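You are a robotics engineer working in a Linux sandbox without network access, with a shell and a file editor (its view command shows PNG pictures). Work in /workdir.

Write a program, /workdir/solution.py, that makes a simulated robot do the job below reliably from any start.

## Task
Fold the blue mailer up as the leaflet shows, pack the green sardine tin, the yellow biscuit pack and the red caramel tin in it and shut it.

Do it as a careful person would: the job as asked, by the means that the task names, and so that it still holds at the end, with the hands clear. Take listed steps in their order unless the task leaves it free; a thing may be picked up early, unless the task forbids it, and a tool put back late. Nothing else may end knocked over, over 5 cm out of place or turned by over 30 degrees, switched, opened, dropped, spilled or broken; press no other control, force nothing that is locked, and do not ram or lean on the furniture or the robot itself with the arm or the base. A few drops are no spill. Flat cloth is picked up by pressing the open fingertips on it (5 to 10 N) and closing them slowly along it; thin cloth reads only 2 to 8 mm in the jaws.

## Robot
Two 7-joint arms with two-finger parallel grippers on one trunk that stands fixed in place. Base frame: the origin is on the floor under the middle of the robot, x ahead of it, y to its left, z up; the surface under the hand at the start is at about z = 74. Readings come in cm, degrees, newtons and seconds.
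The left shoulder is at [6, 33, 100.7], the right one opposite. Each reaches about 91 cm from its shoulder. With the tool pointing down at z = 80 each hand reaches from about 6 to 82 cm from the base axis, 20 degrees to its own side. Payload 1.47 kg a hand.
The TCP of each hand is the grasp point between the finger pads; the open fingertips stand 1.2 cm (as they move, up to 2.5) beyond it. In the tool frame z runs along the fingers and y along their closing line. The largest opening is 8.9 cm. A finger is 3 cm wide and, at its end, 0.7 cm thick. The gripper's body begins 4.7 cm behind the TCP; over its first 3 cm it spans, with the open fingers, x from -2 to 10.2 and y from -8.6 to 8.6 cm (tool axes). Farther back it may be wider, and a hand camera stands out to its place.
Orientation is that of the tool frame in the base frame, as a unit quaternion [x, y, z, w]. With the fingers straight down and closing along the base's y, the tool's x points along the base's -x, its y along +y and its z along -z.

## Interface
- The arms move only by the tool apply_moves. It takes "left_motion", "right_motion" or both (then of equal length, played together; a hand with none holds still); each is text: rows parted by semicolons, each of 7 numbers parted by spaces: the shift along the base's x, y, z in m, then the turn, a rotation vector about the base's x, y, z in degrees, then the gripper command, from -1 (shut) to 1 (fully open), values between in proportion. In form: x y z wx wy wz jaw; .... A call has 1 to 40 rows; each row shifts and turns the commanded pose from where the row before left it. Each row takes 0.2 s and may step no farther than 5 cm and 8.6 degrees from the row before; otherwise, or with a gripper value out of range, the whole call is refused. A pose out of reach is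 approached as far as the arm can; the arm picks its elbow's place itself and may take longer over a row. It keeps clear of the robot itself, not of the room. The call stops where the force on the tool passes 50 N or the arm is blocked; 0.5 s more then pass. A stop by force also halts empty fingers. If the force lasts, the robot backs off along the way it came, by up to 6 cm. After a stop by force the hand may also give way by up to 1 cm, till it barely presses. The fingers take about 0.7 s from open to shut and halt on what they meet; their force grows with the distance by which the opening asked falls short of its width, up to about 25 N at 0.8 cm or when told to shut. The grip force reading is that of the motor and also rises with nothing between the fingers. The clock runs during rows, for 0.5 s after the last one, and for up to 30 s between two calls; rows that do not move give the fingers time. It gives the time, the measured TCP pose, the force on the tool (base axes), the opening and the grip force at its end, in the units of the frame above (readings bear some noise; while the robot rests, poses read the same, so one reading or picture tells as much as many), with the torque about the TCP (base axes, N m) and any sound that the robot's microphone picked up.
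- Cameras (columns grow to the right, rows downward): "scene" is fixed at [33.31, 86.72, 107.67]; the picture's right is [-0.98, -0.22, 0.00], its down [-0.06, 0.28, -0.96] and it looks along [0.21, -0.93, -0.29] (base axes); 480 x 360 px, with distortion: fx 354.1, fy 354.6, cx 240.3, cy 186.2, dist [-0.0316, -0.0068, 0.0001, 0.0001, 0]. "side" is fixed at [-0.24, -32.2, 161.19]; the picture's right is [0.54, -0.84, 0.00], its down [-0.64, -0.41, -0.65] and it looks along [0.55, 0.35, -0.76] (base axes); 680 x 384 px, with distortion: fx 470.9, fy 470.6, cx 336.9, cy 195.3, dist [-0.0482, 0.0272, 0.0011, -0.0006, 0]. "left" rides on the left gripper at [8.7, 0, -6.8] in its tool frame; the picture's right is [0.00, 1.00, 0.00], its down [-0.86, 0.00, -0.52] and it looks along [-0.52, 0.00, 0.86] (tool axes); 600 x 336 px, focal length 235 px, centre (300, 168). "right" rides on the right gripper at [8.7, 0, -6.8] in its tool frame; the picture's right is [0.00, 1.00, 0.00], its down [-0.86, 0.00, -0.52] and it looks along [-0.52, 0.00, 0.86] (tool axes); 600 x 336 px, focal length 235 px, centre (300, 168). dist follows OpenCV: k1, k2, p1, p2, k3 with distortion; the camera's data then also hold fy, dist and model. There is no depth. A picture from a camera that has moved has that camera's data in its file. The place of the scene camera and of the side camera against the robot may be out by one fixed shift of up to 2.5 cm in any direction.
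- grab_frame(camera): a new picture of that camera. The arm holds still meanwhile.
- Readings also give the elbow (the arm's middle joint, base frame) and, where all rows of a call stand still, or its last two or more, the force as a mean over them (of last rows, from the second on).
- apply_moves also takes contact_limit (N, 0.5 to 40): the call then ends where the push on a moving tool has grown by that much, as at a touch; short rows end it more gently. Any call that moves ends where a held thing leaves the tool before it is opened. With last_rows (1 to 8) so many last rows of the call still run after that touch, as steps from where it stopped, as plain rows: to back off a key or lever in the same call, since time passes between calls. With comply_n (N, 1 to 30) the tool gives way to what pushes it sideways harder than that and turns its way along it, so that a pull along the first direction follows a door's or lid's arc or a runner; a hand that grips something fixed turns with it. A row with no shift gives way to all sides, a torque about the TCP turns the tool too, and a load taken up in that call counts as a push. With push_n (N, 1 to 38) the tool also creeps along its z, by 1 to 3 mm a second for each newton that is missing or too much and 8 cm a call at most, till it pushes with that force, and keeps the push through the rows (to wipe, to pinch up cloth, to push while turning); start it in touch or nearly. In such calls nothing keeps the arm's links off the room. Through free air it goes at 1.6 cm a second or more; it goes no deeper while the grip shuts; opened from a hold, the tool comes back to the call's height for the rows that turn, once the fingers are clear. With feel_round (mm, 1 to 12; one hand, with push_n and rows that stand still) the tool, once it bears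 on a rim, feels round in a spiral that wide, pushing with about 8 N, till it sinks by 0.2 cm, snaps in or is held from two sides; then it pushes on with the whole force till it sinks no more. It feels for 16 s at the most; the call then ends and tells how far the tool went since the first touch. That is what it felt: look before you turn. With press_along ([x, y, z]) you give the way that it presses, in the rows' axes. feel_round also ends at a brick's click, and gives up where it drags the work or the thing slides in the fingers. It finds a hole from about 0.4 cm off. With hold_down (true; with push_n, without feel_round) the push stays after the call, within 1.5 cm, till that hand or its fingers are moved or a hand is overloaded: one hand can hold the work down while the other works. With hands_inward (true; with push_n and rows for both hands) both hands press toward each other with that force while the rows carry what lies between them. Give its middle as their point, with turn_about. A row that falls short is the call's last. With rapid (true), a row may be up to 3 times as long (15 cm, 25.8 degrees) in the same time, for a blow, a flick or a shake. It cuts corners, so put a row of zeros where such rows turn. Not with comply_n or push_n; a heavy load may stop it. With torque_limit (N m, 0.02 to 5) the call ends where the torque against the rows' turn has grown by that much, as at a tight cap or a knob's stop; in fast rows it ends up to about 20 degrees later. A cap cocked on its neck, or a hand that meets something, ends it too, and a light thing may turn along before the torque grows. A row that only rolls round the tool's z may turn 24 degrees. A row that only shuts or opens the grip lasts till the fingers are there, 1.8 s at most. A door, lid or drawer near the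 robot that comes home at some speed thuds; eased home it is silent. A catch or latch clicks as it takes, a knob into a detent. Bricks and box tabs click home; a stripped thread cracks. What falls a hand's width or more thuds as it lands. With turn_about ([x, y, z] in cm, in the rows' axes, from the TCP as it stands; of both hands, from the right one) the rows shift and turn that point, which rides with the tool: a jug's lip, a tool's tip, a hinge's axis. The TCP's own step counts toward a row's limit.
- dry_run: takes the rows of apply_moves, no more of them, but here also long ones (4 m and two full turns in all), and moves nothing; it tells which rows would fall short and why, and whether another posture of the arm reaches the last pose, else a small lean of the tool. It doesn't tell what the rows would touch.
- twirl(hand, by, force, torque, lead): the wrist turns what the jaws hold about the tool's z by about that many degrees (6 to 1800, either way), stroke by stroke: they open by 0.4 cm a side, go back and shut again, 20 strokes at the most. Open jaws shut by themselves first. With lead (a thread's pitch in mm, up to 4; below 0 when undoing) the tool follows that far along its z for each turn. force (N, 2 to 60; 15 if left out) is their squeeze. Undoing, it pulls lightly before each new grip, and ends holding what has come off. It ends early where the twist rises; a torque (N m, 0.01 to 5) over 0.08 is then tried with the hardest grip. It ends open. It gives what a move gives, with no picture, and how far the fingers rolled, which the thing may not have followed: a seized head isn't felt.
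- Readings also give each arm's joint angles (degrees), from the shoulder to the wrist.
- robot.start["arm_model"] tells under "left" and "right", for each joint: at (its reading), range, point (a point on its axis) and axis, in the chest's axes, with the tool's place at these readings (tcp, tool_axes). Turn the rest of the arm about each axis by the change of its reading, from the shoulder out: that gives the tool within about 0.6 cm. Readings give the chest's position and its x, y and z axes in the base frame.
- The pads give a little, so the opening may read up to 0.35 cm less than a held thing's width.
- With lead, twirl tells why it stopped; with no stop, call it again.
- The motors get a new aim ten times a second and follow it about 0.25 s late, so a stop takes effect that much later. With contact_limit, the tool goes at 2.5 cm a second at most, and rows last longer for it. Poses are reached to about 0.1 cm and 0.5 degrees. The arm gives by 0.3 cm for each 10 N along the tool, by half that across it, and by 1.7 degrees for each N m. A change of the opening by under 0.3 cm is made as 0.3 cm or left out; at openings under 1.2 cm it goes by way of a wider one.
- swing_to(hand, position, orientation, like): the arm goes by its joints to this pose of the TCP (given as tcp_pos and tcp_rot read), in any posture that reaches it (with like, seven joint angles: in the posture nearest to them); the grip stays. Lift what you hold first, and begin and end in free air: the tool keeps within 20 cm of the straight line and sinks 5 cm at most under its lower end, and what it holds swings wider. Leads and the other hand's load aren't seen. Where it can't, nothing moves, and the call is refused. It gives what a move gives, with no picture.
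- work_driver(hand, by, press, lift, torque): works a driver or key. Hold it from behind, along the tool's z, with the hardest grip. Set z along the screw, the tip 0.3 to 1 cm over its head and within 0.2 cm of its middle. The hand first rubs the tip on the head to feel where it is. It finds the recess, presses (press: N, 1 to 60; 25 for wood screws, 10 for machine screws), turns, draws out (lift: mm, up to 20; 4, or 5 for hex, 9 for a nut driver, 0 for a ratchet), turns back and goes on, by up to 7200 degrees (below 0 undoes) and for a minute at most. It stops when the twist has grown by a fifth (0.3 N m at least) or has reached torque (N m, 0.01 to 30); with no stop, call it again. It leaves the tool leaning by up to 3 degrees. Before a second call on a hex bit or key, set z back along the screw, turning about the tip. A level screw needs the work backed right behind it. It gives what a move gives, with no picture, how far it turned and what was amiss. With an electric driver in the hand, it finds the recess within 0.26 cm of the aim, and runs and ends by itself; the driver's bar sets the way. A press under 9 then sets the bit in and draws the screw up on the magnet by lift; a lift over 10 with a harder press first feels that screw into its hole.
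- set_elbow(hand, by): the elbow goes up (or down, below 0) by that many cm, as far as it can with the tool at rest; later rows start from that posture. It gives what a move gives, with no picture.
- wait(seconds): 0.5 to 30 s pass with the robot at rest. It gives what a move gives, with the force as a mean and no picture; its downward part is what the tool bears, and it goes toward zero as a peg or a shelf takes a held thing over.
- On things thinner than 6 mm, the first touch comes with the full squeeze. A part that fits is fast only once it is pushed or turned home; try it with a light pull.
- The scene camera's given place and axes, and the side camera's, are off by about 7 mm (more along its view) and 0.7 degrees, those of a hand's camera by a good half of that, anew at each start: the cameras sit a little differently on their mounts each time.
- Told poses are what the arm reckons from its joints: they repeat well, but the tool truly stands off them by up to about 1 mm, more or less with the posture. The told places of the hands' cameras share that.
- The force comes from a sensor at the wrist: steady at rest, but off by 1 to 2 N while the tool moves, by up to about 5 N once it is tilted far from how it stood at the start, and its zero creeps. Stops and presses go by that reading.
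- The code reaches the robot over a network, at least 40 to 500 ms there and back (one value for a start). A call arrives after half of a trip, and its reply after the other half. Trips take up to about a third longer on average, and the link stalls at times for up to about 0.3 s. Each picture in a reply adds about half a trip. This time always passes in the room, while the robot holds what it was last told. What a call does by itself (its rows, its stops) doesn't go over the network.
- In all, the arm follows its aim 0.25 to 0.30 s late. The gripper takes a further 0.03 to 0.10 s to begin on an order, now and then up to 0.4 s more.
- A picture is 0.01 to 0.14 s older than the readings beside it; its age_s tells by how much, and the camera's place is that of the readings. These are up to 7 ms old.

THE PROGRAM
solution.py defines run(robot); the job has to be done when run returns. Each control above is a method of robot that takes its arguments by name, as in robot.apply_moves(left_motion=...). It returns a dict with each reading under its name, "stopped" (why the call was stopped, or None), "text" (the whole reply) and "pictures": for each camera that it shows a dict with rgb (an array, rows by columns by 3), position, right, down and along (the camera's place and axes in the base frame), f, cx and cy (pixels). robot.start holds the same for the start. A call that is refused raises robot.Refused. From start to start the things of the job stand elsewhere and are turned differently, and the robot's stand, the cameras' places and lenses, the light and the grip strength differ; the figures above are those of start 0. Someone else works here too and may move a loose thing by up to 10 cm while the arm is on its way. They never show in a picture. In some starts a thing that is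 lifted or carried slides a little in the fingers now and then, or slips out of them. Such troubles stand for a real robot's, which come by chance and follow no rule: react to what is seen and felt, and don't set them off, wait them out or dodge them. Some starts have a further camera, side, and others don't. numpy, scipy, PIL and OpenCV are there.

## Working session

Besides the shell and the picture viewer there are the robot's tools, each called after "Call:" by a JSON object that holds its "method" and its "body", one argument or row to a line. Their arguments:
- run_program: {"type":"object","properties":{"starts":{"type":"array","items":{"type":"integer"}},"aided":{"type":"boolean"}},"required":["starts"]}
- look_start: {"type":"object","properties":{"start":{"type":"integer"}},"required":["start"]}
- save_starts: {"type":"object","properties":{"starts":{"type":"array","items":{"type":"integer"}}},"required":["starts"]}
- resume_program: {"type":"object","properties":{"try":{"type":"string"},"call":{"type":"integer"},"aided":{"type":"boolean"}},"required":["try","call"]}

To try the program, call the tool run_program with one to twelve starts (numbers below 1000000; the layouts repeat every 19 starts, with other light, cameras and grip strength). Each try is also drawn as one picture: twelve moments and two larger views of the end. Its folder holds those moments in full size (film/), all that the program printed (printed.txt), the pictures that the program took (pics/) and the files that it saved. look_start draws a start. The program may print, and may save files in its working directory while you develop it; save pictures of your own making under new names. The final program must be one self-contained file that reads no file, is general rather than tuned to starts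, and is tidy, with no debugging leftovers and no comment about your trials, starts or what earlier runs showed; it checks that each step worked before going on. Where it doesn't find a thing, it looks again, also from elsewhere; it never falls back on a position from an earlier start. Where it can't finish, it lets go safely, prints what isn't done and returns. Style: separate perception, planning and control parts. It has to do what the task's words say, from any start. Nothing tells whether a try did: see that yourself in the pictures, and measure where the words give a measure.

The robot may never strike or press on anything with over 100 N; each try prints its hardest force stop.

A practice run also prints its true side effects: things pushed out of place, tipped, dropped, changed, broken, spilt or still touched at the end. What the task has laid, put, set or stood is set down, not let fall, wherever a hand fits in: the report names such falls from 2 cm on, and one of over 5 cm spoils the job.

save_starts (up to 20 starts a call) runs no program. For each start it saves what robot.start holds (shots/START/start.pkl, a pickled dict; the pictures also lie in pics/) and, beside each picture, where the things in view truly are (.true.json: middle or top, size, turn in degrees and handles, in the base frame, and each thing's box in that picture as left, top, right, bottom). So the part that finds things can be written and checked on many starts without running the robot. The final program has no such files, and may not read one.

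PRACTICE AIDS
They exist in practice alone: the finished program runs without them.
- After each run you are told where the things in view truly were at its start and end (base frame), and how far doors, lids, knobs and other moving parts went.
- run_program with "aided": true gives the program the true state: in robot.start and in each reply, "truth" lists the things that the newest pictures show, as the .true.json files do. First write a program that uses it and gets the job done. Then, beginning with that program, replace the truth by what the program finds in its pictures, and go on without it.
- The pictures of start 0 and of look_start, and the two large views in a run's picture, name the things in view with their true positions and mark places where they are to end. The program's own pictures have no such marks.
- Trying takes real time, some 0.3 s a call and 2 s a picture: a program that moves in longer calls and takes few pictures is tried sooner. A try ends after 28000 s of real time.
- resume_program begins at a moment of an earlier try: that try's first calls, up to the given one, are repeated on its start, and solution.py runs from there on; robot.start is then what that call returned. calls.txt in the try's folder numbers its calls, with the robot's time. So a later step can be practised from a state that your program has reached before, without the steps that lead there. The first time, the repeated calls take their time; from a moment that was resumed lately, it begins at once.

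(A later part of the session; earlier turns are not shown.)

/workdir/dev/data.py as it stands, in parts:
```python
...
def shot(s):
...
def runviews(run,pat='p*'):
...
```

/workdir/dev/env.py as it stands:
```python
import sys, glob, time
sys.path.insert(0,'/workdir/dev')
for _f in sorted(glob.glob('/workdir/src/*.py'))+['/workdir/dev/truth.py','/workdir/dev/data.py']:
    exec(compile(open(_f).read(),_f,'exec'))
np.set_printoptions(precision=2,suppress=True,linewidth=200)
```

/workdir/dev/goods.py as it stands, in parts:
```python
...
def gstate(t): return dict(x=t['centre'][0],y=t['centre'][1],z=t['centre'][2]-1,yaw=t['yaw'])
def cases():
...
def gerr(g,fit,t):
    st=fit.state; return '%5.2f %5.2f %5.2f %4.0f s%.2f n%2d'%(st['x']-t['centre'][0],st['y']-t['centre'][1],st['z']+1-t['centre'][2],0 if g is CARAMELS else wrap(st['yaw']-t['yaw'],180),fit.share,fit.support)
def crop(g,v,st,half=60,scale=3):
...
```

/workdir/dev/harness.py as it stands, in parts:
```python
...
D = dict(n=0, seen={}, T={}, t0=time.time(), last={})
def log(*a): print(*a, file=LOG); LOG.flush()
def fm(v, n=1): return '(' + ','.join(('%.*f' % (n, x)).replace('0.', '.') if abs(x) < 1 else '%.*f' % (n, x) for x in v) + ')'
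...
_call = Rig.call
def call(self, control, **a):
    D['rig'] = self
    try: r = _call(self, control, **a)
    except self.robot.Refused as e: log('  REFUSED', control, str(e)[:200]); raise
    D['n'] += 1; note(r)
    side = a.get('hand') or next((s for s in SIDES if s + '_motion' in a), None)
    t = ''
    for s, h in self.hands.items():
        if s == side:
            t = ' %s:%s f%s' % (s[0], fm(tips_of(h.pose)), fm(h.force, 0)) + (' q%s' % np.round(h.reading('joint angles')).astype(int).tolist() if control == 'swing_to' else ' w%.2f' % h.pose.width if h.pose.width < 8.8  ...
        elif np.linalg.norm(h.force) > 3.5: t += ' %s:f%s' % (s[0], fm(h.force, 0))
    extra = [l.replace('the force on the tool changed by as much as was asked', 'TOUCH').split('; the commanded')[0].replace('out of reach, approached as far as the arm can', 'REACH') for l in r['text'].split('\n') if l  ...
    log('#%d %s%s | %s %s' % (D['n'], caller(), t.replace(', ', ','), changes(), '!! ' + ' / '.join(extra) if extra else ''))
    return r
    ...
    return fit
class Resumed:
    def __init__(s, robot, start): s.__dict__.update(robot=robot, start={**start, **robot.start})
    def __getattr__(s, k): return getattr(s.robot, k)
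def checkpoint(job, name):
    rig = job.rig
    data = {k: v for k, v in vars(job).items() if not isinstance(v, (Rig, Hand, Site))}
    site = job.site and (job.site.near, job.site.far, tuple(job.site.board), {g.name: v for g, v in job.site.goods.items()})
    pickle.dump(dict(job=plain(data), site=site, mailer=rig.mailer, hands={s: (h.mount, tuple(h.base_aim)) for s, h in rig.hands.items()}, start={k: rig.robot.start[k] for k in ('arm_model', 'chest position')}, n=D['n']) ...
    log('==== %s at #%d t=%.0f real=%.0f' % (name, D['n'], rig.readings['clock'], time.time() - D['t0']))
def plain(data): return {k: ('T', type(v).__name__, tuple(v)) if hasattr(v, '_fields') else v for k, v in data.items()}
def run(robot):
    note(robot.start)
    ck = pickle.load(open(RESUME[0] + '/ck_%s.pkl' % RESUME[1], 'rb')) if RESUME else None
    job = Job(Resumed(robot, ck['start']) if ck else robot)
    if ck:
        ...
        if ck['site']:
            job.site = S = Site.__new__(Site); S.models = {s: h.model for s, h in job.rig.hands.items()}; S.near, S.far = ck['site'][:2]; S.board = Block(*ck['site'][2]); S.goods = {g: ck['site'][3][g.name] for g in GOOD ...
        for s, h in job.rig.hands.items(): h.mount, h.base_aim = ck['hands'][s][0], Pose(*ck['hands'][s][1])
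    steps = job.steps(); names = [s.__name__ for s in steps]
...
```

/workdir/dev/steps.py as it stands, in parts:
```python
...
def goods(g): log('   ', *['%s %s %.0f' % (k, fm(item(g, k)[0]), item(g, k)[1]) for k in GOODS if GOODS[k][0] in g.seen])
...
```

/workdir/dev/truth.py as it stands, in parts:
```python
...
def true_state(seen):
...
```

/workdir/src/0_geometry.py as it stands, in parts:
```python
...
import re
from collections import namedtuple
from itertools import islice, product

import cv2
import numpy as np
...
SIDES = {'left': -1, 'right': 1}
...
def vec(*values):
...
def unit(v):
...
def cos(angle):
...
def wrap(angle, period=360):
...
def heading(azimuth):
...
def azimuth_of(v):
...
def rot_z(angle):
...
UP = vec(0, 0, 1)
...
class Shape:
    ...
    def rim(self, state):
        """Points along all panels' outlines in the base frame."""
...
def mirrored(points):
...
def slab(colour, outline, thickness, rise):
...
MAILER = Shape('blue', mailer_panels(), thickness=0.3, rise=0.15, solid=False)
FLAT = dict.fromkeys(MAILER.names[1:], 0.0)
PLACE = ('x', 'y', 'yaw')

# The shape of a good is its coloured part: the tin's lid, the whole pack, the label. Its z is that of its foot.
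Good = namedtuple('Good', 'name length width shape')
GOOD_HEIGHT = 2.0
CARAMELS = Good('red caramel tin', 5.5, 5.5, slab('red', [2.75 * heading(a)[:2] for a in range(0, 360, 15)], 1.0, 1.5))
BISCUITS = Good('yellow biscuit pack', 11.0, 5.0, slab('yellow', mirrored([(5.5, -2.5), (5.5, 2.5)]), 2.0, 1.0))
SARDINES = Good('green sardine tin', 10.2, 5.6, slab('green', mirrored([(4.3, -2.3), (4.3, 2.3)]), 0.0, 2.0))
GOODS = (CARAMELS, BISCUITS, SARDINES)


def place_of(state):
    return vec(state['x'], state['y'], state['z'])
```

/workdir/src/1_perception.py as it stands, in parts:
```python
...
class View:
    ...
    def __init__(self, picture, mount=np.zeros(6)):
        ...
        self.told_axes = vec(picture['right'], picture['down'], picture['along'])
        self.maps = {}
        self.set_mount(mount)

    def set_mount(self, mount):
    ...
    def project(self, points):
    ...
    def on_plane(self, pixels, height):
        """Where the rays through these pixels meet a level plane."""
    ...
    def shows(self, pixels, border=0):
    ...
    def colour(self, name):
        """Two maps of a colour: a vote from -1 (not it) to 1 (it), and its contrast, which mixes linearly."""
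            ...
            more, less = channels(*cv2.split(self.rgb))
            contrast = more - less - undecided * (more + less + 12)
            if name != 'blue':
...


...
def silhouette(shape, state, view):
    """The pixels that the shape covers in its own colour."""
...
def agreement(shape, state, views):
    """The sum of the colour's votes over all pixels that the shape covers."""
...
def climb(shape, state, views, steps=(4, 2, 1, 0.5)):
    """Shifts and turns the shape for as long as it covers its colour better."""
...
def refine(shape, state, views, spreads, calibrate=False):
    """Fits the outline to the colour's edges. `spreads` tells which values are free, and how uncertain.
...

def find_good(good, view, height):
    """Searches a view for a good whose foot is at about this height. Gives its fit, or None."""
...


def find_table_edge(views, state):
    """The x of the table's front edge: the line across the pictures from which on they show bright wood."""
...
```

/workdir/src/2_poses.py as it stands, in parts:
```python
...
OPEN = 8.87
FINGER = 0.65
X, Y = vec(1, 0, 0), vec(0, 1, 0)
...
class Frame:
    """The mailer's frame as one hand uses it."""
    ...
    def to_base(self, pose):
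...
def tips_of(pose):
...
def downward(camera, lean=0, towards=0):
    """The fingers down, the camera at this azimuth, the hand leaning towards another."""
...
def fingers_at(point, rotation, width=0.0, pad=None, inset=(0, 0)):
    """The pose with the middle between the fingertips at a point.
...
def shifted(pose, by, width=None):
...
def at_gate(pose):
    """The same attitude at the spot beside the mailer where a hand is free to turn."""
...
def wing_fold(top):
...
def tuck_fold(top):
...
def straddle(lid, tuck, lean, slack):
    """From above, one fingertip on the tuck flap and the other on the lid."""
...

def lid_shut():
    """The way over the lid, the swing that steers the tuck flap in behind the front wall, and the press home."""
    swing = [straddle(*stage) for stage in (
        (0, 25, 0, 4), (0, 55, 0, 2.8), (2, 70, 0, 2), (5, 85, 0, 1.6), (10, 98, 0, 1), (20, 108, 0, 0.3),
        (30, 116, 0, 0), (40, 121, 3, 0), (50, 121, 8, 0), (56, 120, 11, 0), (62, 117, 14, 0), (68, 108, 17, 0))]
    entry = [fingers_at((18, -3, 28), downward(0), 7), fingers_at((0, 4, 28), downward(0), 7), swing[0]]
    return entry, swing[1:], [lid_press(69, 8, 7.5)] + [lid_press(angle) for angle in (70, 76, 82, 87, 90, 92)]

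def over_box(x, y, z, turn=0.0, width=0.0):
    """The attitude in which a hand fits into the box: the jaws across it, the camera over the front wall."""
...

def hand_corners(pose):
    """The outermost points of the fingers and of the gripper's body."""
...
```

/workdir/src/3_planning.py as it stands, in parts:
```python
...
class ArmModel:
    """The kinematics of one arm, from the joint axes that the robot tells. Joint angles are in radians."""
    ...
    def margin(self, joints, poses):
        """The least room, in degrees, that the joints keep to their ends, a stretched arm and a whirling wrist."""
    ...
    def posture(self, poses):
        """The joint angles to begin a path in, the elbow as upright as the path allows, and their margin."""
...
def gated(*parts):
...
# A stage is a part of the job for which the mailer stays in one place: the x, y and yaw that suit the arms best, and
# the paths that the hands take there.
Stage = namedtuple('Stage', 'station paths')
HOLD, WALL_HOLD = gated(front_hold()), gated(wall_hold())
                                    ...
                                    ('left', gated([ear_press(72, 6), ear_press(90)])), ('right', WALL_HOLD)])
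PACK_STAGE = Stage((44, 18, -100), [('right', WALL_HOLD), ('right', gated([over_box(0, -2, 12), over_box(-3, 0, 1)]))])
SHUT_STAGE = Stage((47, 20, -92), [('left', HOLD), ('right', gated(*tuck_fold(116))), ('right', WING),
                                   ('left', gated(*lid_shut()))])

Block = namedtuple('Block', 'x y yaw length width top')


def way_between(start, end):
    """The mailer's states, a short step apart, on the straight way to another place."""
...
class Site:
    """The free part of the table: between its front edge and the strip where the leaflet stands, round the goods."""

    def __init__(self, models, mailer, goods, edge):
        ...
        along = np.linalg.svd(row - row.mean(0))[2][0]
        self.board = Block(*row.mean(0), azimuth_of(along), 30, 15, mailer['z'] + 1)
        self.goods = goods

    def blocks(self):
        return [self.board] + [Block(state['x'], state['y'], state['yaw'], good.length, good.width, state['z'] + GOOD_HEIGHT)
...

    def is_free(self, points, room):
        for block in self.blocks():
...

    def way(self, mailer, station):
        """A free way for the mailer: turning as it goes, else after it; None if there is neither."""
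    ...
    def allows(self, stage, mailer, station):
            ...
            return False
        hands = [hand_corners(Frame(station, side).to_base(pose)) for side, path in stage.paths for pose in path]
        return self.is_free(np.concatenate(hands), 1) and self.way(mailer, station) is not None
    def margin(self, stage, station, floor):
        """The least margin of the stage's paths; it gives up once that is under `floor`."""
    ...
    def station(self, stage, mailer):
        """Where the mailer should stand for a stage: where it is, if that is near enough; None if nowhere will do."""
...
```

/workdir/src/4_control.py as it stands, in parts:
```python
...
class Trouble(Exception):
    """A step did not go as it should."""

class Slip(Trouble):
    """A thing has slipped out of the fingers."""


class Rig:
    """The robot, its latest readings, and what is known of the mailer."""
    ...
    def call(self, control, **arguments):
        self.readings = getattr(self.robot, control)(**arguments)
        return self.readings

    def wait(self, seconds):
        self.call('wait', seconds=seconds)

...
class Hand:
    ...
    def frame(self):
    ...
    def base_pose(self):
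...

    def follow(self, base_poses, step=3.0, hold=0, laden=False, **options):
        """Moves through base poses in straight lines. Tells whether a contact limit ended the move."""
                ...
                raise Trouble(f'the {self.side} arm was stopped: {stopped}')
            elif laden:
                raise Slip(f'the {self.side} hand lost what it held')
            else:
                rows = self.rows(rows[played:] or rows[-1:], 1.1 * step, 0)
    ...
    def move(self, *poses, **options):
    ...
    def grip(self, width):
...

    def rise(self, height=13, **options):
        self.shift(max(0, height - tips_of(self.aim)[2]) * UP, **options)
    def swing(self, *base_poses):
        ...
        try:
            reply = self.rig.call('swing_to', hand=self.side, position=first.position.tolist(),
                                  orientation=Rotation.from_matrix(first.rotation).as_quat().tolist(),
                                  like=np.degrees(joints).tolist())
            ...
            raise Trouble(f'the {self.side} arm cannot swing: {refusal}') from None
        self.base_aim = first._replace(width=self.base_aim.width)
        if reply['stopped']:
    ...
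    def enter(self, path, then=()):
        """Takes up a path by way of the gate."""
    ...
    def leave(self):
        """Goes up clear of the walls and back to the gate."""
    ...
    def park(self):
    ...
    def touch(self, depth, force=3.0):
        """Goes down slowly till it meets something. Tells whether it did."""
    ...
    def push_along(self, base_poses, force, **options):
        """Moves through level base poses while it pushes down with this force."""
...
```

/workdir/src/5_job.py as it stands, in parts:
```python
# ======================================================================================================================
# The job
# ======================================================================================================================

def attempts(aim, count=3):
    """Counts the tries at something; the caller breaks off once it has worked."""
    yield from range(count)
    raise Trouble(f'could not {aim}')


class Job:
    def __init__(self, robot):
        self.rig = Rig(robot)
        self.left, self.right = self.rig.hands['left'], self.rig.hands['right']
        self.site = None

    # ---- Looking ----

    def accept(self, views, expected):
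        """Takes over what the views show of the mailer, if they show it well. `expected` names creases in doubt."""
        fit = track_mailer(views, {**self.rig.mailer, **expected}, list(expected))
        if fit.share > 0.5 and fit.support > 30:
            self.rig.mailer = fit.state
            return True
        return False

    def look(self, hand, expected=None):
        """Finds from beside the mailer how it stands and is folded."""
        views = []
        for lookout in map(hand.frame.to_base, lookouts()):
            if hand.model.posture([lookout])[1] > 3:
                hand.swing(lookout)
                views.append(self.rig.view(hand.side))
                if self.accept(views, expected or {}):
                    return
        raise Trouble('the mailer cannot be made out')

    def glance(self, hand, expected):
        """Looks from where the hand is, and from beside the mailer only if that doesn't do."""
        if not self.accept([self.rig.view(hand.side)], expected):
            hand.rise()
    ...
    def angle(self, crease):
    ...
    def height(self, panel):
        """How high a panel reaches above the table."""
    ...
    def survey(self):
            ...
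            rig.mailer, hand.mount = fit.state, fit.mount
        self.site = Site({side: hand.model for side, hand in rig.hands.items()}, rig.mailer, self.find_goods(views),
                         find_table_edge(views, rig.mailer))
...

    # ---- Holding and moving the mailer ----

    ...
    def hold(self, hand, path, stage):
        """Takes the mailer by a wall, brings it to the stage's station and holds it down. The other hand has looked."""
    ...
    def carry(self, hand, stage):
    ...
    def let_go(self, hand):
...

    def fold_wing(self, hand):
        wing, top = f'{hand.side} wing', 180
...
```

View /workdir/pics/a.png

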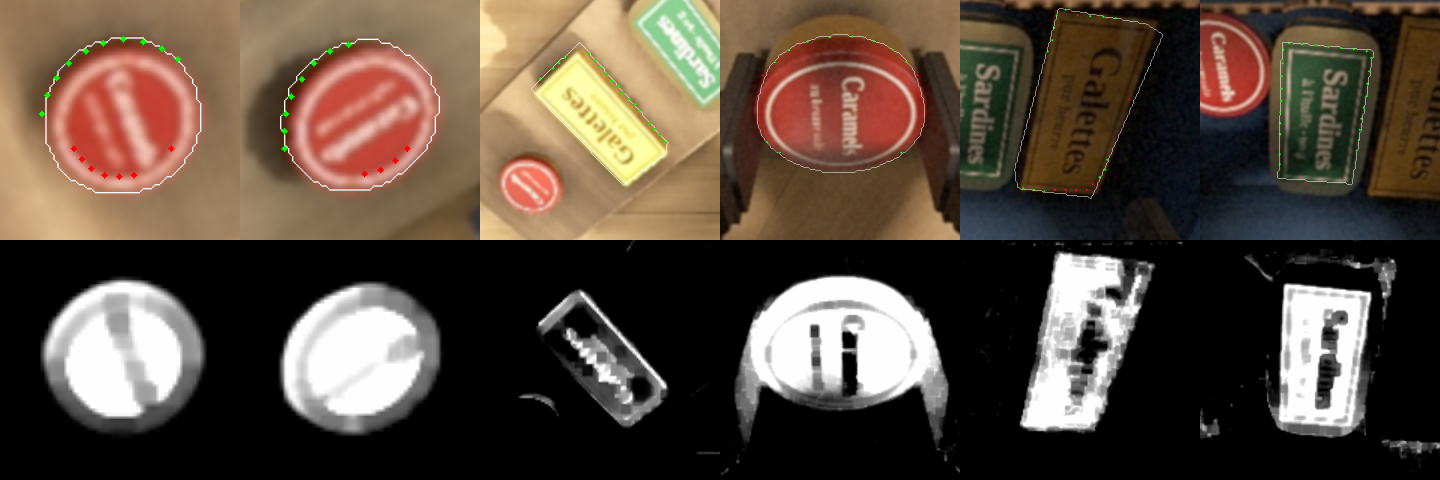

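```bash
cd /workdir; python3 - <<'E'
p='src/1_perception.py'; s=open(p).read()
s=s.replace('''        self.maps = {}
        self.set_mount(mount)
''','''        self.maps, self.strictness = {}, 0
        self.set_mount(mount)

    def stricter(self, by):
        """The same view, asking for that much purer colours."""
        view = copy(self)
        view.maps, view.strictness = {}, by
        return view
''')
s=s.replace("contrast = more - less - undecided * (more + less + 12)","contrast = more - less - (undecided + self.strictness) * (more + less + 12)")
a=s.index('def find_good('); b=s.index('def find_table_edge(')
s=s[:a]+'''def blobs_like(shape, view, height):
    """Rough states for the patches of the shape's colour that have about its size."""
    size = np.sort(np.ptp(shape.outlines[0], axis=0))
    blobs = cv2.findContours(np.uint8(view.colour(shape.colour)[0] > 0), cv2.RETR_EXTERNAL, cv2.CHAIN_APPROX_SIMPLE)[0]
    for blob in sorted(blobs, key=cv2.contourArea, reverse=True)[:6]:
        corners = view.on_plane(blob[:, 0], height + shape.rise)[:, :2]
        (x, y), sides, angle = cv2.minAreaRect(np.float32(corners))
        if (0.6 * size < np.sort(sides)).all() and (np.sort(sides) < 1.3 * size + 3).all() and np.hypot(x, y) < 95:
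            yield dict(x=x, y=y, z=height, yaw=angle if sides[0] > sides[1] else angle + 90)


def find_good(good, view, height, expected=None):
    """Searches a view for a good whose foot is at about this height. Gives its state, or None."""
    shape, fits = good.shape, []
    for variant in map(view.stricter, (0, -0.07, 0.07, -0.13)):
        for seed in [*blobs_like(shape, variant, height), *([expected] if expected else [])]:
            seed = climb(shape, seed, [variant], (1, 0.5, 0.25))[1]
            fit = refine(shape, seed, [variant], dict(x=2, y=2, z=0.4, yaw=10))
            filled = agreement(shape, fit.state, [variant]) > 0.25 * silhouette(shape, fit.state, variant).sum()
            if filled and fit.share > 0.4 and fit.support > 0.3 * len(shape.points):
                fits.append(fit)
        if any(fit.share > 0.8 for fit in fits):
            break
    return max(fits, key=lambda fit: fit.support).state if fits else None


'''+s[b:]
open(p,'w').write(s)
p='src/0_geometry.py'; s=open(p).read()
s=s.replace("from collections import namedtuple\n","from collections import namedtuple\nfrom contextlib import suppress\nfrom copy import copy\n")
open(p,'w').write(s)
p='dev/goods.py'; s=open(p).read()
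s=s.replace("st=fit.state; return '%5.2f %5.2f %5.2f %4.0f s%.2f n%2d'%(","st=fit; return '%5.2f %5.2f %5.2f %4.0f'%(").replace(",fit.share,fit.support)",")")
open(p,'w').write(s)
E
python3 - <<'E'
exec(open('/workdir/dev/goods.py').read())
bad=0;n=0;t0=time.time()
for name,v,T,names in cases():
    out='';flag=False
    for g in GOODS:
        fit=find_good(g,v,75)
        if g.name not in names:
            out+=' | '+('-' if fit is None else 'FALSE %.0f %.0f'%(fit['x'],fit['y'])); flag|=fit is not None; continue
        t=T[g.name]; full=v.shows(v.project(g.shape.rim(gstate(t)))).all()
        n+=1
        if fit is None: out+=' | MISS'+('' if full else ' (cut)'); flag|=full; continue
        e=np.linalg.norm(place_of(fit)[:2]-t['centre'][:2]); flag|=e>2.2 or (g is not CARAMELS and abs(wrap(fit['yaw']-t['yaw'],180))>5)
        out+=' | '+gerr(g,fit,t)+('' if full else ' cut')
    if flag: print(name,out)
print(n,time.time()-t0)
for v in runviews('runs/053_start7','p*right')+runviews('runs/057_start3','p*right')+runviews('runs/057_start6','p*right'):
    T=v.info['truth']; out=''
    for g in GOODS:
        t=T.get(g.name)
        if not t: out+=' | ?'; continue
        fit=find_good(g,v,t['centre'][2]-1)
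        out+=' | '+('MISS' if fit is None else gerr(g,fit,t))
    print(v.name,out)
E
```

```text
234 9.160823345184326
p284_right  |  0.06 -0.21 -0.52    0 | -0.02 -0.28 -0.62    1 | -0.09 -0.30 -0.53    0
p288_right  |  0.09 -0.35 -0.47    0 | -0.04 -0.35 -0.61    0 | MISS
p291_right  |  0.44  0.02 -0.71    0 |  0.84 -0.44 -0.92    1 | MISS
p301_right  | MISS |  0.03 -0.09 -0.34    1 | -0.04 -0.24 -0.59    0
p305_right  | MISS |  0.09 -0.23 -0.69   -0 | -0.24 -0.52 -0.78    1
p308_right  |  0.24 -0.12 -0.66    0 |  0.25  0.03 -0.72    0 | MISS
p318_right  | MISS |  1.87 -0.07 -0.56   -0 |  0.44 -0.02 -0.61    0
p322_right  | MISS | ? |  0.14 -0.33 -0.73    0
p325_right  |  0.28 -0.04 -0.62    0 | MISS |  0.32  0.05 -0.75    0
p339_right  |  0.20  0.00 -0.50    0 |  0.82  0.38 -1.30    1 |  0.27  0.08 -0.80    0
p011_right  | MISS | MISS | MISS
p013_right  | MISS | MISS | MISS
p015_right  | MISS |  3.82  1.50 -0.11   54 | MISS
p017_right  |  0.12 -0.05  0.27    0 |  0.46  0.05 -0.52    1 |  0.42 -0.03 -0.22    0
p011_right  | MISS | MISS | -0.00 -0.00  0.08   -1
p013_right  | MISS | MISS | MISS
p015_right  |  1.21 -2.52 -0.33    0 |  0.78 -1.89 -0.07   -1 |  0.46 -1.38  0.09    1
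p017_right  | MISS |  0.35 -0.20 -0.55    0 | -0.23 -0.02  0.20   -3
```

```bash
cd /workdir; python3 - <<'E'
p='src/0_geometry.py'; s=open(p).read()
a=s.index("# The shape of a good is"); b=s.index("def place_of(")
s=s[:a]+'''# The shape of a good is its coloured part: the tin's lid, the whole pack, the label. Its z is that of its foot.
Good = namedtuple('Good', 'name length width rounding shape')
GOOD_HEIGHT, BOARD_HEIGHT, FLOOR_HEIGHT = 2.0, 1.0, 0.3
CARAMELS = Good('red caramel tin', 5.5, 5.5, 2.75, slab('red', [2.75 * heading(a)[:2] for a in range(0, 360, 15)], 1, 1.5))
BISCUITS = Good('yellow biscuit pack', 11.0, 5.0, 0.0, slab('yellow', mirrored([(5.5, -2.5), (5.5, 2.5)]), 2, 1))
SARDINES = Good('green sardine tin', 10.2, 5.6, 0.6, slab('green', mirrored([(4.3, -2.3), (4.3, 2.3)]), 0, 2))
GOODS = (CARAMELS, BISCUITS, SARDINES)


class Block(namedtuple('Block', 'x y yaw length width rounding top')):
    """A thing's footprint, a rectangle with round corners, and the height of its top."""

    def distance(self, points):
        """How far outside the footprint the points lie; below 0 inside it."""
        offsets = abs((points[..., :2] - (self.x, self.y)) @ rot_z(self.yaw)[:2, :2])
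        beyond = offsets - vec(self.length, self.width) / 2 + self.rounding
        return np.linalg.norm(np.maximum(beyond, 0), axis=-1) + np.minimum(beyond.max(-1), 0) - self.rounding

    def outline(self):
        core = vec(self.length, self.width) / 2 - self.rounding
        points = [core * (along, across) + self.rounding * unit(way)
                  for along, across in product(np.linspace(-1, 1, 11), (-1, 1))
                  for way in ([(0, across)] if abs(along) < 1 else [(0, across), (along, across), (along, 0)])]
        return vec(*points) @ rot_z(-self.yaw)[:2, :2] + (self.x, self.y)


def footprint(good, state):
    return Block(state['x'], state['y'], state['yaw'], good.length, good.width, good.rounding, state['z'] + GOOD_HEIGHT)


'''+s[b:]
s=s.replace('''    return vec(state['x'], state['y'], state['z'])
''','''    return vec(state['x'], state['y'], state['z'])


def relative(state, mailer):
    """A thing's state in the mailer's frame."""
    x, y, z = (place_of(state) - place_of(mailer)) @ rot_z(mailer['yaw'])
    return dict(x=x, y=y, z=z, yaw=state['yaw'] - mailer['yaw'])
''')
open(p,'w').write(s)

p='src/2_poses.py'; s=open(p).read()
s=s.replace('''def lid_shut():
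    """The way over the lid, the swing that steers the tuck flap in behind the front wall, and the press home."""
    swing = [straddle(*stage) for stage in (''','''def lid_shut(start=0):
    """The way over the lid, the swing that steers the tuck flap in behind the front wall, and the press home."""
    swing = [straddle(max(lid, start), *stage) for lid, *stage in (''')
s=s.replace("fingers_at((0, 4, 28), downward(0), 7), swing[0]]","shifted(swing[0], 5 * UP), swing[0]]")
s=s.replace("entry = [fingers_at((18, -3, 28), downward(0), 7), ","entry = [fingers_at((18, -3, 29), downward(0), 7), ")
s=s.replace('''def hand_corners(pose):''','''def lid_lookout():
    """Before the standing lid, from where both wings are seen against the table."""
    return over_box(0, -3.5, 17)


def hand_corners(pose):''')
open(p,'w').write(s)

p='src/3_planning.py'; s=open(p).read()
s=s.replace("Block = namedtuple('Block', 'x y yaw length width top')\n\n\n","\n")
s=s.replace("""# the paths that the hands take there.
Stage = namedtuple('Stage', 'station paths')""","""# the paths that the hands take there, and how far the mailer has to stay from the goods.
Stage = namedtuple('Stage', 'station paths aloof', defaults=[0])""")
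s=s.replace("""PACK_STAGE = Stage((44, 18, -100), [('right', WALL_HOLD), ('right', gated([over_box(0, -2, 12), over_box(-3, 0, 1)]))])""",
"""PACK_STAGE = Stage((44, 18, -100), [('right', gated([over_box(0, -2, 12), over_box(-3, 0, 1)])), ('right', WALL_HOLD)], 13)""")
s=s.replace("azimuth_of(along), 30, 15, mailer['z'] + 1)","azimuth_of(along), 30, 15, 0, mailer['z'] + BOARD_HEIGHT)")
a=s.index("    def blocks(self):"); b=s.index("    def way(self")
s=s[:a]+'''    def loose(self, mailer):
        """The footprints of the goods that are not packed yet."""
        return {good: footprint(good, state) for good, state in self.goods.items() if not is_packed(state, mailer)}

    def is_free(self, points, room):
        blocks = [self.board] + [footprint(good, state) for good, state in self.goods.items()]
        return points[:, 0].max() <= self.far and not any(
            ((block.distance(points) < room) & (points[:, 2] < block.top + 0.7)).any() for block in blocks)

'''+s[b:]
a=s.index("    def loose(self"); b=s.index("    def is_free(self")
s=s[:a]+s[b:]
s=s.replace('''        hands = [hand_corners''','''        if any(np.linalg.norm((rim - place_of(state))[:, :2], axis=1).min() < stage.aloof for state in self.goods.values()):
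            return False
        hands = [hand_corners''')
s=s.replace('''    """The free part of the table: between its front edge and the strip where the leaflet stands, round the goods."""''',
'''    """The free part of the table: from its front edge to the strip where the leaflet stands, round the loose goods."""''')
s=s.rstrip('\n')+'''


# ======================================================================================================================
# Planning: packing. The right hand does it.
# ======================================================================================================================

# The goods have to stay clear of the wings and the tuck flap, which come down inside the walls. The open hand fits only
# into the middle of the box, so the first two are set down there and then pushed aside.
TRAY = Block(0, 0, 0, 21, 13.3, 0, None)
ROOM = Block(0, 0.35, 0, 17.8, 12.5, 0, None)
LANDINGS = {CARAMELS: (2.2, -2.8), BISCUITS: (-1.8, 0.4), SARDINES: (0.2, 0.6)}
ASIDE = {CARAMELS: 5.95, BISCUITS: -6.15}
GRIP_HEIGHT = 0.7


def goods_lookouts(height):
    """Base poses from which the right hand overlooks the table."""
    return [fingers_at((x, y, height + 27), downward(camera), OPEN)
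            for x, y, camera in ((37, -26, 165), (48, -36, 100), (48, -18, 0), (35, -8, 200), (45, -45, 150))]


def grasp(good, state, camera, height, slack):
    """The base pose of the jaws across a good, their tips this high above its foot."""
    return fingers_at(place_of(state) + height * UP, downward(camera), good.width + slack)


def way_in(width, x):
    """How a good is carried: low to the side of the box, up, and over the wall."""
    return [over_box(*point, width=width) for point in ((24, -5, 5.8), (22, -4, 10.8), (x, -2.5, 10.8))]


def grasp_camera(good, goods, mailer, model):
    """The camera's azimuth for picking a good up: the hand clear of the others and the mailer, the arm at ease."""
    state, rim = goods[good], MAILER.rim(mailer)
    onward = [Frame(mailer, 'right').to_base(pose) for pose in way_in(good.width, 0)]

    def merit(camera):
        pose = grasp(good, state, camera, GRIP_HEIGHT, 2)
        corners = hand_corners(pose)
        tips = corners[corners[:, 2] < state['z'] + GOOD_HEIGHT]
        beside = min([1.5] + [footprint(other, goods[other]).distance(tips).min() for other in goods if other is not good])
        apart = min(4, np.linalg.norm(corners[:, None] - rim, axis=2).min())
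        ease = min(15, model.posture([shifted(pose, 10 * UP), pose] + onward)[1])
        return 6 * beside + 3 * apart + ease - abs(wrap(camera - mailer['yaw'] - 270)) / 60

    if good.rounding == good.width / 2:
        return max(range(0, 360, 20), key=merit)
    return max(state['yaw'], state['yaw'] + 180, key=merit)


def landing(good, packed):
    """The X, Y and turn at which a good is set down, with room round it and the fingers. `packed` holds footprints."""
    body = Block(0, 0, 90, good.length, good.width, good.rounding, None).outline()
    points = np.r_[body, mirrored([(good.width / 2 + FINGER + 0.35, y) for y in (-1.5, 0, 1.5)])]

    def merit(spot):
        x, y, turn = spot
        placed = points @ rot_z(-turn)[:2, :2] + (x, y)
        room = min([0.5, 0.5 - ROOM.distance(placed).max(), -0.15 - TRAY.distance(placed).max()]
                   + [other.distance(placed).min() for other in packed])
        return room - 0.03 * np.linalg.norm(vec(x, y, turn / 8) - (*LANDINGS[good], 0))

    spots = product(np.arange(-2.2, 2.3, 0.2), np.arange(-2.8, 1.3, 0.2), range(-12, 13, 3))
    return max((spot for spot in spots if abs(spot[0]) + 0.08 * abs(spot[2]) < 2.3), key=merit)


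def overhang(block):
    """By how much a packed good has to be shifted to be clear of the wings and the tuck flap."""
    outline, half = block.outline() - (ROOM.x, ROOM.y), vec(ROOM.length, ROOM.width) / 2
    return np.r_[np.maximum(-half - outline.min(0), 0) + np.minimum(half - outline.max(0), 0), 0]


def side_push(block, x):
    """Shut fingers go down beside a packed good and push it outward till its middle is at this X."""
    side, half = np.sign(x), block.width / 2 / cos(wrap(block.yaw - 90, 180))
    start, end = block.x - side * (half + FINGER + 0.7), x - side * (block.width / 2 + FINGER)
    return [over_box(at, block.y, z) for at, z in ((start, 3.8), (start, 1.0), (end, 1.0))]


def top_spot(block):
    """Shut fingers over a packed good, as near its middle as the hand gets."""
    return over_box(np.clip(block.x, -5, 5), np.clip(block.y, -4.5, 4), block.top + 1.5)


'''
open(p,'w').write(s)

p='src/4_control.py'; s=open(p).read()
s=s.replace('''class Slip(Trouble):
    """A thing has slipped out of the fingers."""


''','')
s=s.replace("hold=0, laden=False, **options","hold=0, **options").replace('''            elif laden:
                raise Slip(f'the {self.side} hand lost what it held')
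''','')
s=s.replace('''        self.readings = getattr(self.robot, control)(**arguments)
        return''','''        try:
            self.readings = getattr(self.robot, control)(**arguments)
        except self.robot.Refused as refusal:
            raise Trouble(f'the robot refused {control}: {refusal}') from None
        return''')
a=s.index("        try:\n            reply = self.rig.call('swing_to'"); b=s.index("        self.base_aim = first._replace")
s=s[:a]+'''        reply = self.rig.call('swing_to', hand=self.side, position=first.position.tolist(), like=np.degrees(joints).tolist(),
                              orientation=Rotation.from_matrix(first.rotation).as_quat().tolist())
'''+s[b:]
s=s.replace('''    def rise(self,''','''    def holds(self, good):
        return -0.33 < self.pose.width - good.width < 0.5

    def rise(self,''')
open(p,'w').write(s)

p='src/5_job.py'; s=open(p).read()
s=s.replace('''        self.site = None
''','''        self.site = None
        self.packed = {}
        self.carried = None
''')
a=s.index("        self.site = Site("); b=s.index("    # ---- Holding and moving")
s=s[:a]+'''        goods = self.search(GOODS)
        if len(goods) < len(GOODS):
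            raise Trouble('the goods cannot be found')
        self.site = Site({side: hand.model for side, hand in rig.hands.items()}, rig.mailer, goods,
                         find_table_edge(views, rig.mailer))

    def search(self, goods):
        """Looks over the table for these goods. Gives the states of those that it finds."""
        found, height = {}, self.rig.mailer['z']
        for lookout in goods_lookouts(height):
            self.right.swing(lookout)
            view = self.rig.view('right')
            for good in goods:
                state = find_good(good, view, height + BOARD_HEIGHT)
                if state and view.shows(view.project(good.shape.rim(state))).all():
                    found.setdefault(good, state)
            if len(found) == len(goods):
                break
        return found

'''+s[b:]
a=s.index("    def fold_wing(self"); s=s[:a]+'''    def fold_wing(self, hand, top=182):
        entry, arc, out = wing_fold(top)
        hand.enter(entry, arc)
        hand.move(*arc, step=1.2)
        self.rig.wait(2)
        hand.move(*out, step=1.5)
        hand.move(at_gate(hand.aim))
        self.rig.mailer[f'{hand.side} wing'] = 92

    def fold_left_wing(self):
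        self.fold_wing(self.left)
        self.left.park()
        self.carry(self.right, PACK_STAGE)
        self.let_go(self.right)
        self.look(self.right)

    # ---- Packing ----

    def approach(self, good):
        """Brings the open jaws just over a loose good, following it if it has moved. Gives the camera's azimuth."""
        hand, goods = self.right, self.site.goods
        camera = None
        for _ in attempts(f'get over the {good.name}', 10):
            if good not in goods:
                hand.rise()
                goods.update(self.search([good]))
                if good not in goods:
                    raise Trouble(f'the {good.name} cannot be found')
            expected = goods.get(good)
            if camera is None:
                camera = grasp_camera(good, goods, self.rig.mailer, hand.model)
                hand.rise()
                hover = grasp(good, expected, camera, 11, 3)
                hand.swing(hover, grasp(good, expected, camera, 0, 3), *map(hand.frame.to_base, way_in(0, 0)))
                hand.follow([hover])
            low = tips_of(hand.aim)[2] < 7
            state = find_good(good, self.rig.view('right'), expected['z'], expected)
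            if state is None:
                del goods[good]
                camera = None
                continue
            goods[good], moved = state, np.linalg.norm((place_of(state) - place_of(expected))[:2])
            turned = 0 if good.rounding == good.width / 2 else wrap(state['yaw'] - camera, 180)
            if moved > 3 or abs(turned) > 20:
                camera = None
                continue
            camera += turned
            hand.follow([grasp(good, state, camera, 3.3, 2.2)])
            if low and moved < 0.5 and abs(turned) < 4:
                return camera

    def pick(self, good):
        """Takes a loose good up. Tells whether the jaws hold it."""
        hand, camera = self.right, self.approach(good)
        if not hand.touch(4.8) or tips_of(hand.pose)[2] > BOARD_HEIGHT + 0.7:
            hand.rise(5)
            return False
        state = {**self.site.goods[good], 'z': tips_of(hand.base_pose)[2]}
        hand.follow([grasp(good, state, camera, GRIP_HEIGHT, slack) for slack in (2.2, 0.6, -0.5)], hold=3)
        self.carried = good
        hand.rise(5.8, step=1.5)
        return hand.holds(good)

    def held_offset(self, good):
        """Where the good lies from the fingertips as the hand's picture shows it; None if that doesn't show it."""
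        hand = self.right
        x, y, z = tips_of(hand.base_pose)
        expected = dict(x=x, y=y, z=z - GRIP_HEIGHT, yaw=azimuth_of(hand.base_pose.rotation[:, 0]))
        state = find_good(good, self.rig.view('right'), expected['z'], expected)
        return state and (place_of(state) - place_of(expected)) @ hand.frame.axes

    def set_down(self, good):
        """Carries the held good into the box and lets go of it there. Tells whether it was still held by then."""
        hand, width = self.right, good.width - 0.5
        x, y, turn = landing(good, self.packed.values())
        hand.move(*way_in(width, x), step=2.5)
        for last in (False, False, True):
            hand.move(over_box(x, y, 10.5 - 5.5 * last, turn, width), step=2)
            offset = self.held_offset(good)
            if not hand.holds(good):
                return False
            spot = vec(x, y, 0) - (0 if offset is None else np.clip(offset[1], -3, 3) * heading(90 + turn))
            hand.move(over_box(*spot[:2], tips_of(hand.aim)[2], turn, width))
            if not hand.move(over_box(*spot[:2], 3.8, turn, width), step=2, contact_limit=4):
                hand.touch(3.4, 2.5)
            if last or tips_of(hand.pose)[2] < FLOOR_HEIGHT + GRIP_HEIGHT + 0.9:
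                break
        hand.shift(0.1 * UP, good.width + 0.7, hold=3)
        return True

    def look_inside(self):
        """Finds the goods in the box, from over its middle. The fingers end shut."""
        hand = self.right
        hand.rise(5)
        hand.move(over_box(0, -2.5, tips_of(hand.aim)[2]), over_box(0, 1, 6), step=2)
        view = self.rig.view('right')
        self.accept([view], {})
        mailer = self.rig.mailer
        for good in GOODS:
            state = find_good(good, view, mailer['z'] + FLOOR_HEIGHT)
            if state and TRAY.distance(place_of(relative(state, mailer))) < 0:
                self.packed[good] = footprint(good, relative(state, mailer))
                self.site.goods.pop(good, None)

    def settle(self, good):
        """Pushes a packed good aside to make room for the next, and draws it back where it lies too far out."""
        hand = self.right
        for _ in range(4):
            block = self.packed[good]
            shift, aside = overhang(block), ASIDE.get(good, 0)
            if shift.any():
                hand.move(top_spot(block))
                hand.touch(2.5)
                hand.push_along([hand.base_aim] * 2 + [hand.frame.to_base(shifted(hand.aim, shift + 0.3 * unit(shift)))],
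                                4, step=0.4)
            elif aside and 0.3 < np.sign(aside) * (aside - block.x) < 7:
                above, beside, end = side_push(block, aside)
                hand.move(above)
                if not hand.move(beside, step=0.5, contact_limit=2.5):
                    hand.move(end, step=0.4, contact_limit=4)
                    hand.shift(-0.5 * np.sign(aside) * X)
            else:
                break
            self.look_inside()

    def pack(self, good):
        hand = self.right
        for _ in attempts(f'pack the {good.name}', 5):
            if self.pick(good):
                self.set_down(good)
                self.look_inside()
            self.carried = None
            if good in self.packed:
                self.settle(good)
            if tips_of(hand.aim)[0] < 12 and abs(tips_of(hand.aim)[1]) < 7:
                hand.move(*way_in(0, 0)[:0:-1])
            if good in self.packed:
                break
            hand.grip(good.width + 2)

    def pack_caramels(self):
        self.pack(CARAMELS)

    def pack_biscuits(self):
        self.pack(BISCUITS)

    def pack_sardines(self):
        self.pack(SARDINES)

    # ---- The lid ----

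    def fold_tuck(self, hand, top=116):
        entry, arc, out = tuck_fold(top)
        hand.enter(entry, arc)
        hand.move(arc[0], hold=1)
        hand.move(*arc[1:])
        hand.move(*out)
        hand.move(at_gate(hand.aim))
        self.rig.mailer['tuck'] = 59

    def fold_lid_flaps(self):
        left, right = self.left, self.right
        self.look(right)
        right.park()
        self.hold(left, front_hold, SHUT_STAGE)
        self.fold_tuck(right)
        self.fold_wing(right)
        right.park()
        self.let_go(left)

    def shut(self):
        left = self.left
        left.enter([lid_lookout()])
        self.accept([self.rig.view('left')], {flap: self.angle(flap) for flap in ('tuck', 'left wing', 'right wing')})
        left.move(at_gate(left.aim))
        entry, swing, home = lid_shut()
        left.enter(entry, swing + home)
        if not left.move(*swing, step=1, contact_limit=14):
            left.move(*home[:2], step=1)
            left.move(*home[2:], step=0.5, contact_limit=14)
        left.rise(18, step=1.5)
        left.leave()
        self.look(left, {'lid': 90})
        left.park()

    def steps(self):
        return [self.survey, self.fold_front_wall, self.fold_back_wall, self.prepare_right_side, self.prepare_left_side,
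                self.lock_right_side, self.lock_left_side, self.fold_left_wing, self.pack_caramels, self.pack_biscuits,
                self.pack_sardines, self.fold_lid_flaps, self.shut]


def run(robot):
    for step in Job(robot).steps():
        step()
'''
open(p,'w').write(s)

p='dev/harness.py'; s=open(p).read()
s=s.replace("data = {k: v for k, v in vars(job).items() if not isinstance(v, (Rig, Hand, Site))}","data = {k: v for k, v in vars(job).items() if not isinstance(v, (Rig, Hand, Site)) and k not in ('packed', 'carried')}")
s=s.replace("pickle.dump(dict(job=plain(data), ","pickle.dump(dict(job=plain(data), packed={g.name: tuple(b) for g, b in job.packed.items()}, ")
s=s.replace("S.board = Block(*ck['site'][2]);","b = ck['site'][2]; S.board = Block(*b) if len(b) == 7 else Block(*b[:5], 0, b[5]); job.packed = {g: Block(*ck['packed'][g.name]) for g in GOODS if g.name in ck.get('packed', ())};")
s=s.replace("    try: r = _call(self, control, **a)\n    except self.robot.Refused as e: log('  REFUSED', control, str(e)[:200]); raise\n","    r = _call(self, control, **a)\n")
s=s.replace("class Resumed:",'''_find = find_good
def find_good(good, view, height, expected=None):
    st = _find(good, view, height, expected); t = D['seen'].get(good.name)
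    if st or t: log('   good#%d %s %s' % (D['n'], good.name.split()[1][:3], 'MISS' if not st else 'untrue' if not t else 'err%s %.0f' % (fm((place_of(st) + UP - t['centre']) @ rot_z(D['rig'].mailer['yaw']), 2), 0 if good is CARAMELS else wrap(st['yaw'] - t['yaw'], 180))))
    return st
class Resumed:''')
open(p,'w').write(s)
E
python3 - <<'E'
exec(open('/workdir/dev/env.py').read())
t=time.time()
print(landing(CARAMELS,[]), time.time()-t)
c=footprint(CARAMELS,dict(x=5.95,y=-2.8,z=.3,yaw=0)); print(landing(BISCUITS,[c]))
b=footprint(BISCUITS,dict(x=-6.15,y=.4,z=.3,yaw=90)); print(landing(SARDINES,[c,b]), overhang(b), overhang(c), overhang(c._replace(x=7,y=-3.5)))
x,y,turn=landing(SARDINES,[c,b]); s=Block(x,y,90+turn,10.2,5.6,.6,0); print(c.distance(s.outline()).min(), b.distance(s.outline()).min())
print([tips_of(p) for p in side_push(b._replace(x=-1.8),-6.15)])
# pack station + grasp choice
import pickle
E=pickle.load(open('dev/edges.pkl','rb'))
for s in range(19):
    d,T=shot(s); st={**FLAT,**true_state(T)}
    models={k:ArmModel(d,k) for k in SIDES}
    goods={g:dict(x=T[g.name]['centre'][0],y=T[g.name]['centre'][1],z=75,yaw=T[g.name]['yaw']) for g in GOODS}
    S=Site(models,st,goods,E[s])
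    m={**st,'x':44,'y':30,'yaw':-100,'front':90,'back':89,'left wing':92}
    for k in SIDES: m.update({k+' outer wall':90,k+' wall top':80,k+' inner wall':100,k+' front ear':90,k+' back ear':90})
    t=time.time(); P=S.station(PACK_STAGE,m)
    if P is None: print(s,None); continue
    out=''
    for g in GOODS:
        cam=grasp_camera(g,goods,P,models['right']); pose=grasp(g,goods[g],cam,.7,2)
        onward=[Frame(P,'right').to_base(p) for p in way_in(5,0)]
        out+=' | cam %4.0f ease %.0f apart %.1f'%(wrap(cam),models['right'].posture([shifted(pose,10*UP),pose]+onward)[1],np.linalg.norm(hand_corners(pose)[:,None]-MAILER.rim(P),axis=2).min())
        del goods[g]
    Q=S.station(SHUT_STAGE,P)
    print(s,[round(P[k]) for k in PLACE],'%.0f'%S.margin(PACK_STAGE,P,-50),out,Q and [round(Q[k]) for k in PLACE],'%.1fs'%(time.time()-t))
E
```

```text
(np.float64(2.2000000000000037), np.float64(-2.8), 0) 0.34087514877319336
(np.float64(-1.7999999999999998), np.float64(0.400000000000003), 0)
(np.float64(0.40000000000000213), np.float64(1.2000000000000037), -3) [0. 0. 0.] [0. 0. 0.] [-0.85  0.35  0.  ]
0.20357120288680441 1.018325499593948
[array([2.05, 0.4 , 3.8 ]), array([2.05, 0.4 , 1.  ]), array([-3. ,  0.4,  1. ])]
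0 [44, 18, -100] 29  | cam  160 ease 29 apart 14.8 | cam   23 ease 36 apart 24.3 | cam   23 ease 36 apart 33.3 [47, 20, -92] 0.8s
1 [44, 21, -100] 21  | cam  160 ease 30 apart 12.6 | cam   99 ease 30 apart 7.2 | cam   99 ease 30 apart 6.9 [47, 20, -92] 0.8s
2 [44, 18, -100] 29  | cam  160 ease 29 apart 13.9 | cam  101 ease 29 apart 14.2 | cam  101 ease 10 apart 19.2 [47, 20, -92] 1.1s
3 [44, 18, -100] 29  | cam  160 ease 26 apart 18.8 | cam   64 ease 36 apart 18.9 | cam   64 ease 36 apart 25.1 [47, 20, -92] 0.9s
4 [44, 18, -100] 29  | cam  160 ease 17 apart 22.7 | cam  127 ease 27 apart 26.4 | cam  127 ease 16 apart 33.7 [47, 20, -92] 1.1s
5 [44, 18, -100] 29  | cam  160 ease 36 apart 10.8 | cam   31 ease 36 apart 13.7 | cam   31 ease 36 apart 22.5 [47, 20, -92] 0.8s
6 [48, 21, -88] 13  | cam -180 ease 20 apart 16.8 | cam   36 ease 25 apart 5.9 | cam -144 ease 8 apart 5.5 [48, 21, -88] 1.5s
7 [44, 18, -100] 29  | cam  160 ease 32 apart 11.7 | cam  112 ease 36 apart 11.9 | cam  112 ease 36 apart 12.1 [47, 20, -92] 0.8s
8 [44, 18, -100] 29  | cam  140 ease 32 apart 23.7 | cam  138 ease 36 apart 17.0 | cam  138 ease 36 apart 13.7 [47, 20, -92] 0.9s
9 [44, 18, -100] 29  | cam  140 ease 29 apart 26.6 | cam  127 ease 36 apart 23.2 | cam  127 ease 36 apart 22.9 [47, 20, -92] 0.9s
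10 [44, 18, -100] 29  | cam  160 ease 15 apart 27.0 | cam  176 ease 20 apart 18.8 | cam  176 ease 30 apart 11.9 [47, 20, -92] 1.2s
11 [44, 18, -100] 29  | cam  160 ease 15 apart 25.3 | cam   40 ease 34 apart 16.8 | cam   40 ease 28 apart 11.6 [47, 20, -92] 0.9s
12 [44, 21, -100] 21  | cam  160 ease 30 apart 6.1 | cam  174 ease 20 apart 15.0 | cam   -6 ease 30 apart 23.9 [47, 20, -92] 0.8s
13 [44, 18, -100] 29  | cam  140 ease 22 apart 26.8 | cam  120 ease 34 apart 19.6 | cam  120 ease 36 apart 17.5 [47, 20, -92] 0.9s
14 [44, 18, -100] 29  | cam  160 ease 30 apart 11.0 | cam   79 ease 36 apart 10.2 | cam   79 ease 26 apart 10.2 [47, 20, -92] 0.9s
15 [44, 18, -100] 29  | cam  160 ease 34 apart 10.3 | cam   77 ease 36 apart 9.4 | cam   77 ease 22 apart 10.1 [47, 20, -92] 0.8s
16 [44, 18, -100] 29  | cam  140 ease 24 apart 29.8 | cam  114 ease 36 apart 27.3 | cam  114 ease 36 apart 27.2 [47, 20, -92] 1.0s
17 [44, 18, -100] 29  | cam  160 ease 28 apart 13.0 | cam   67 ease 36 apart 9.7 | cam   67 ease 31 apart 10.1 [47, 20, -92] 0.8s
18 [44, 21, -100] 21  | cam  160 ease 28 apart 15.4 | cam   45 ease 30 apart 8.0 | cam   45 ease 30 apart 5.3 [47, 20, -92] 1.1s
```

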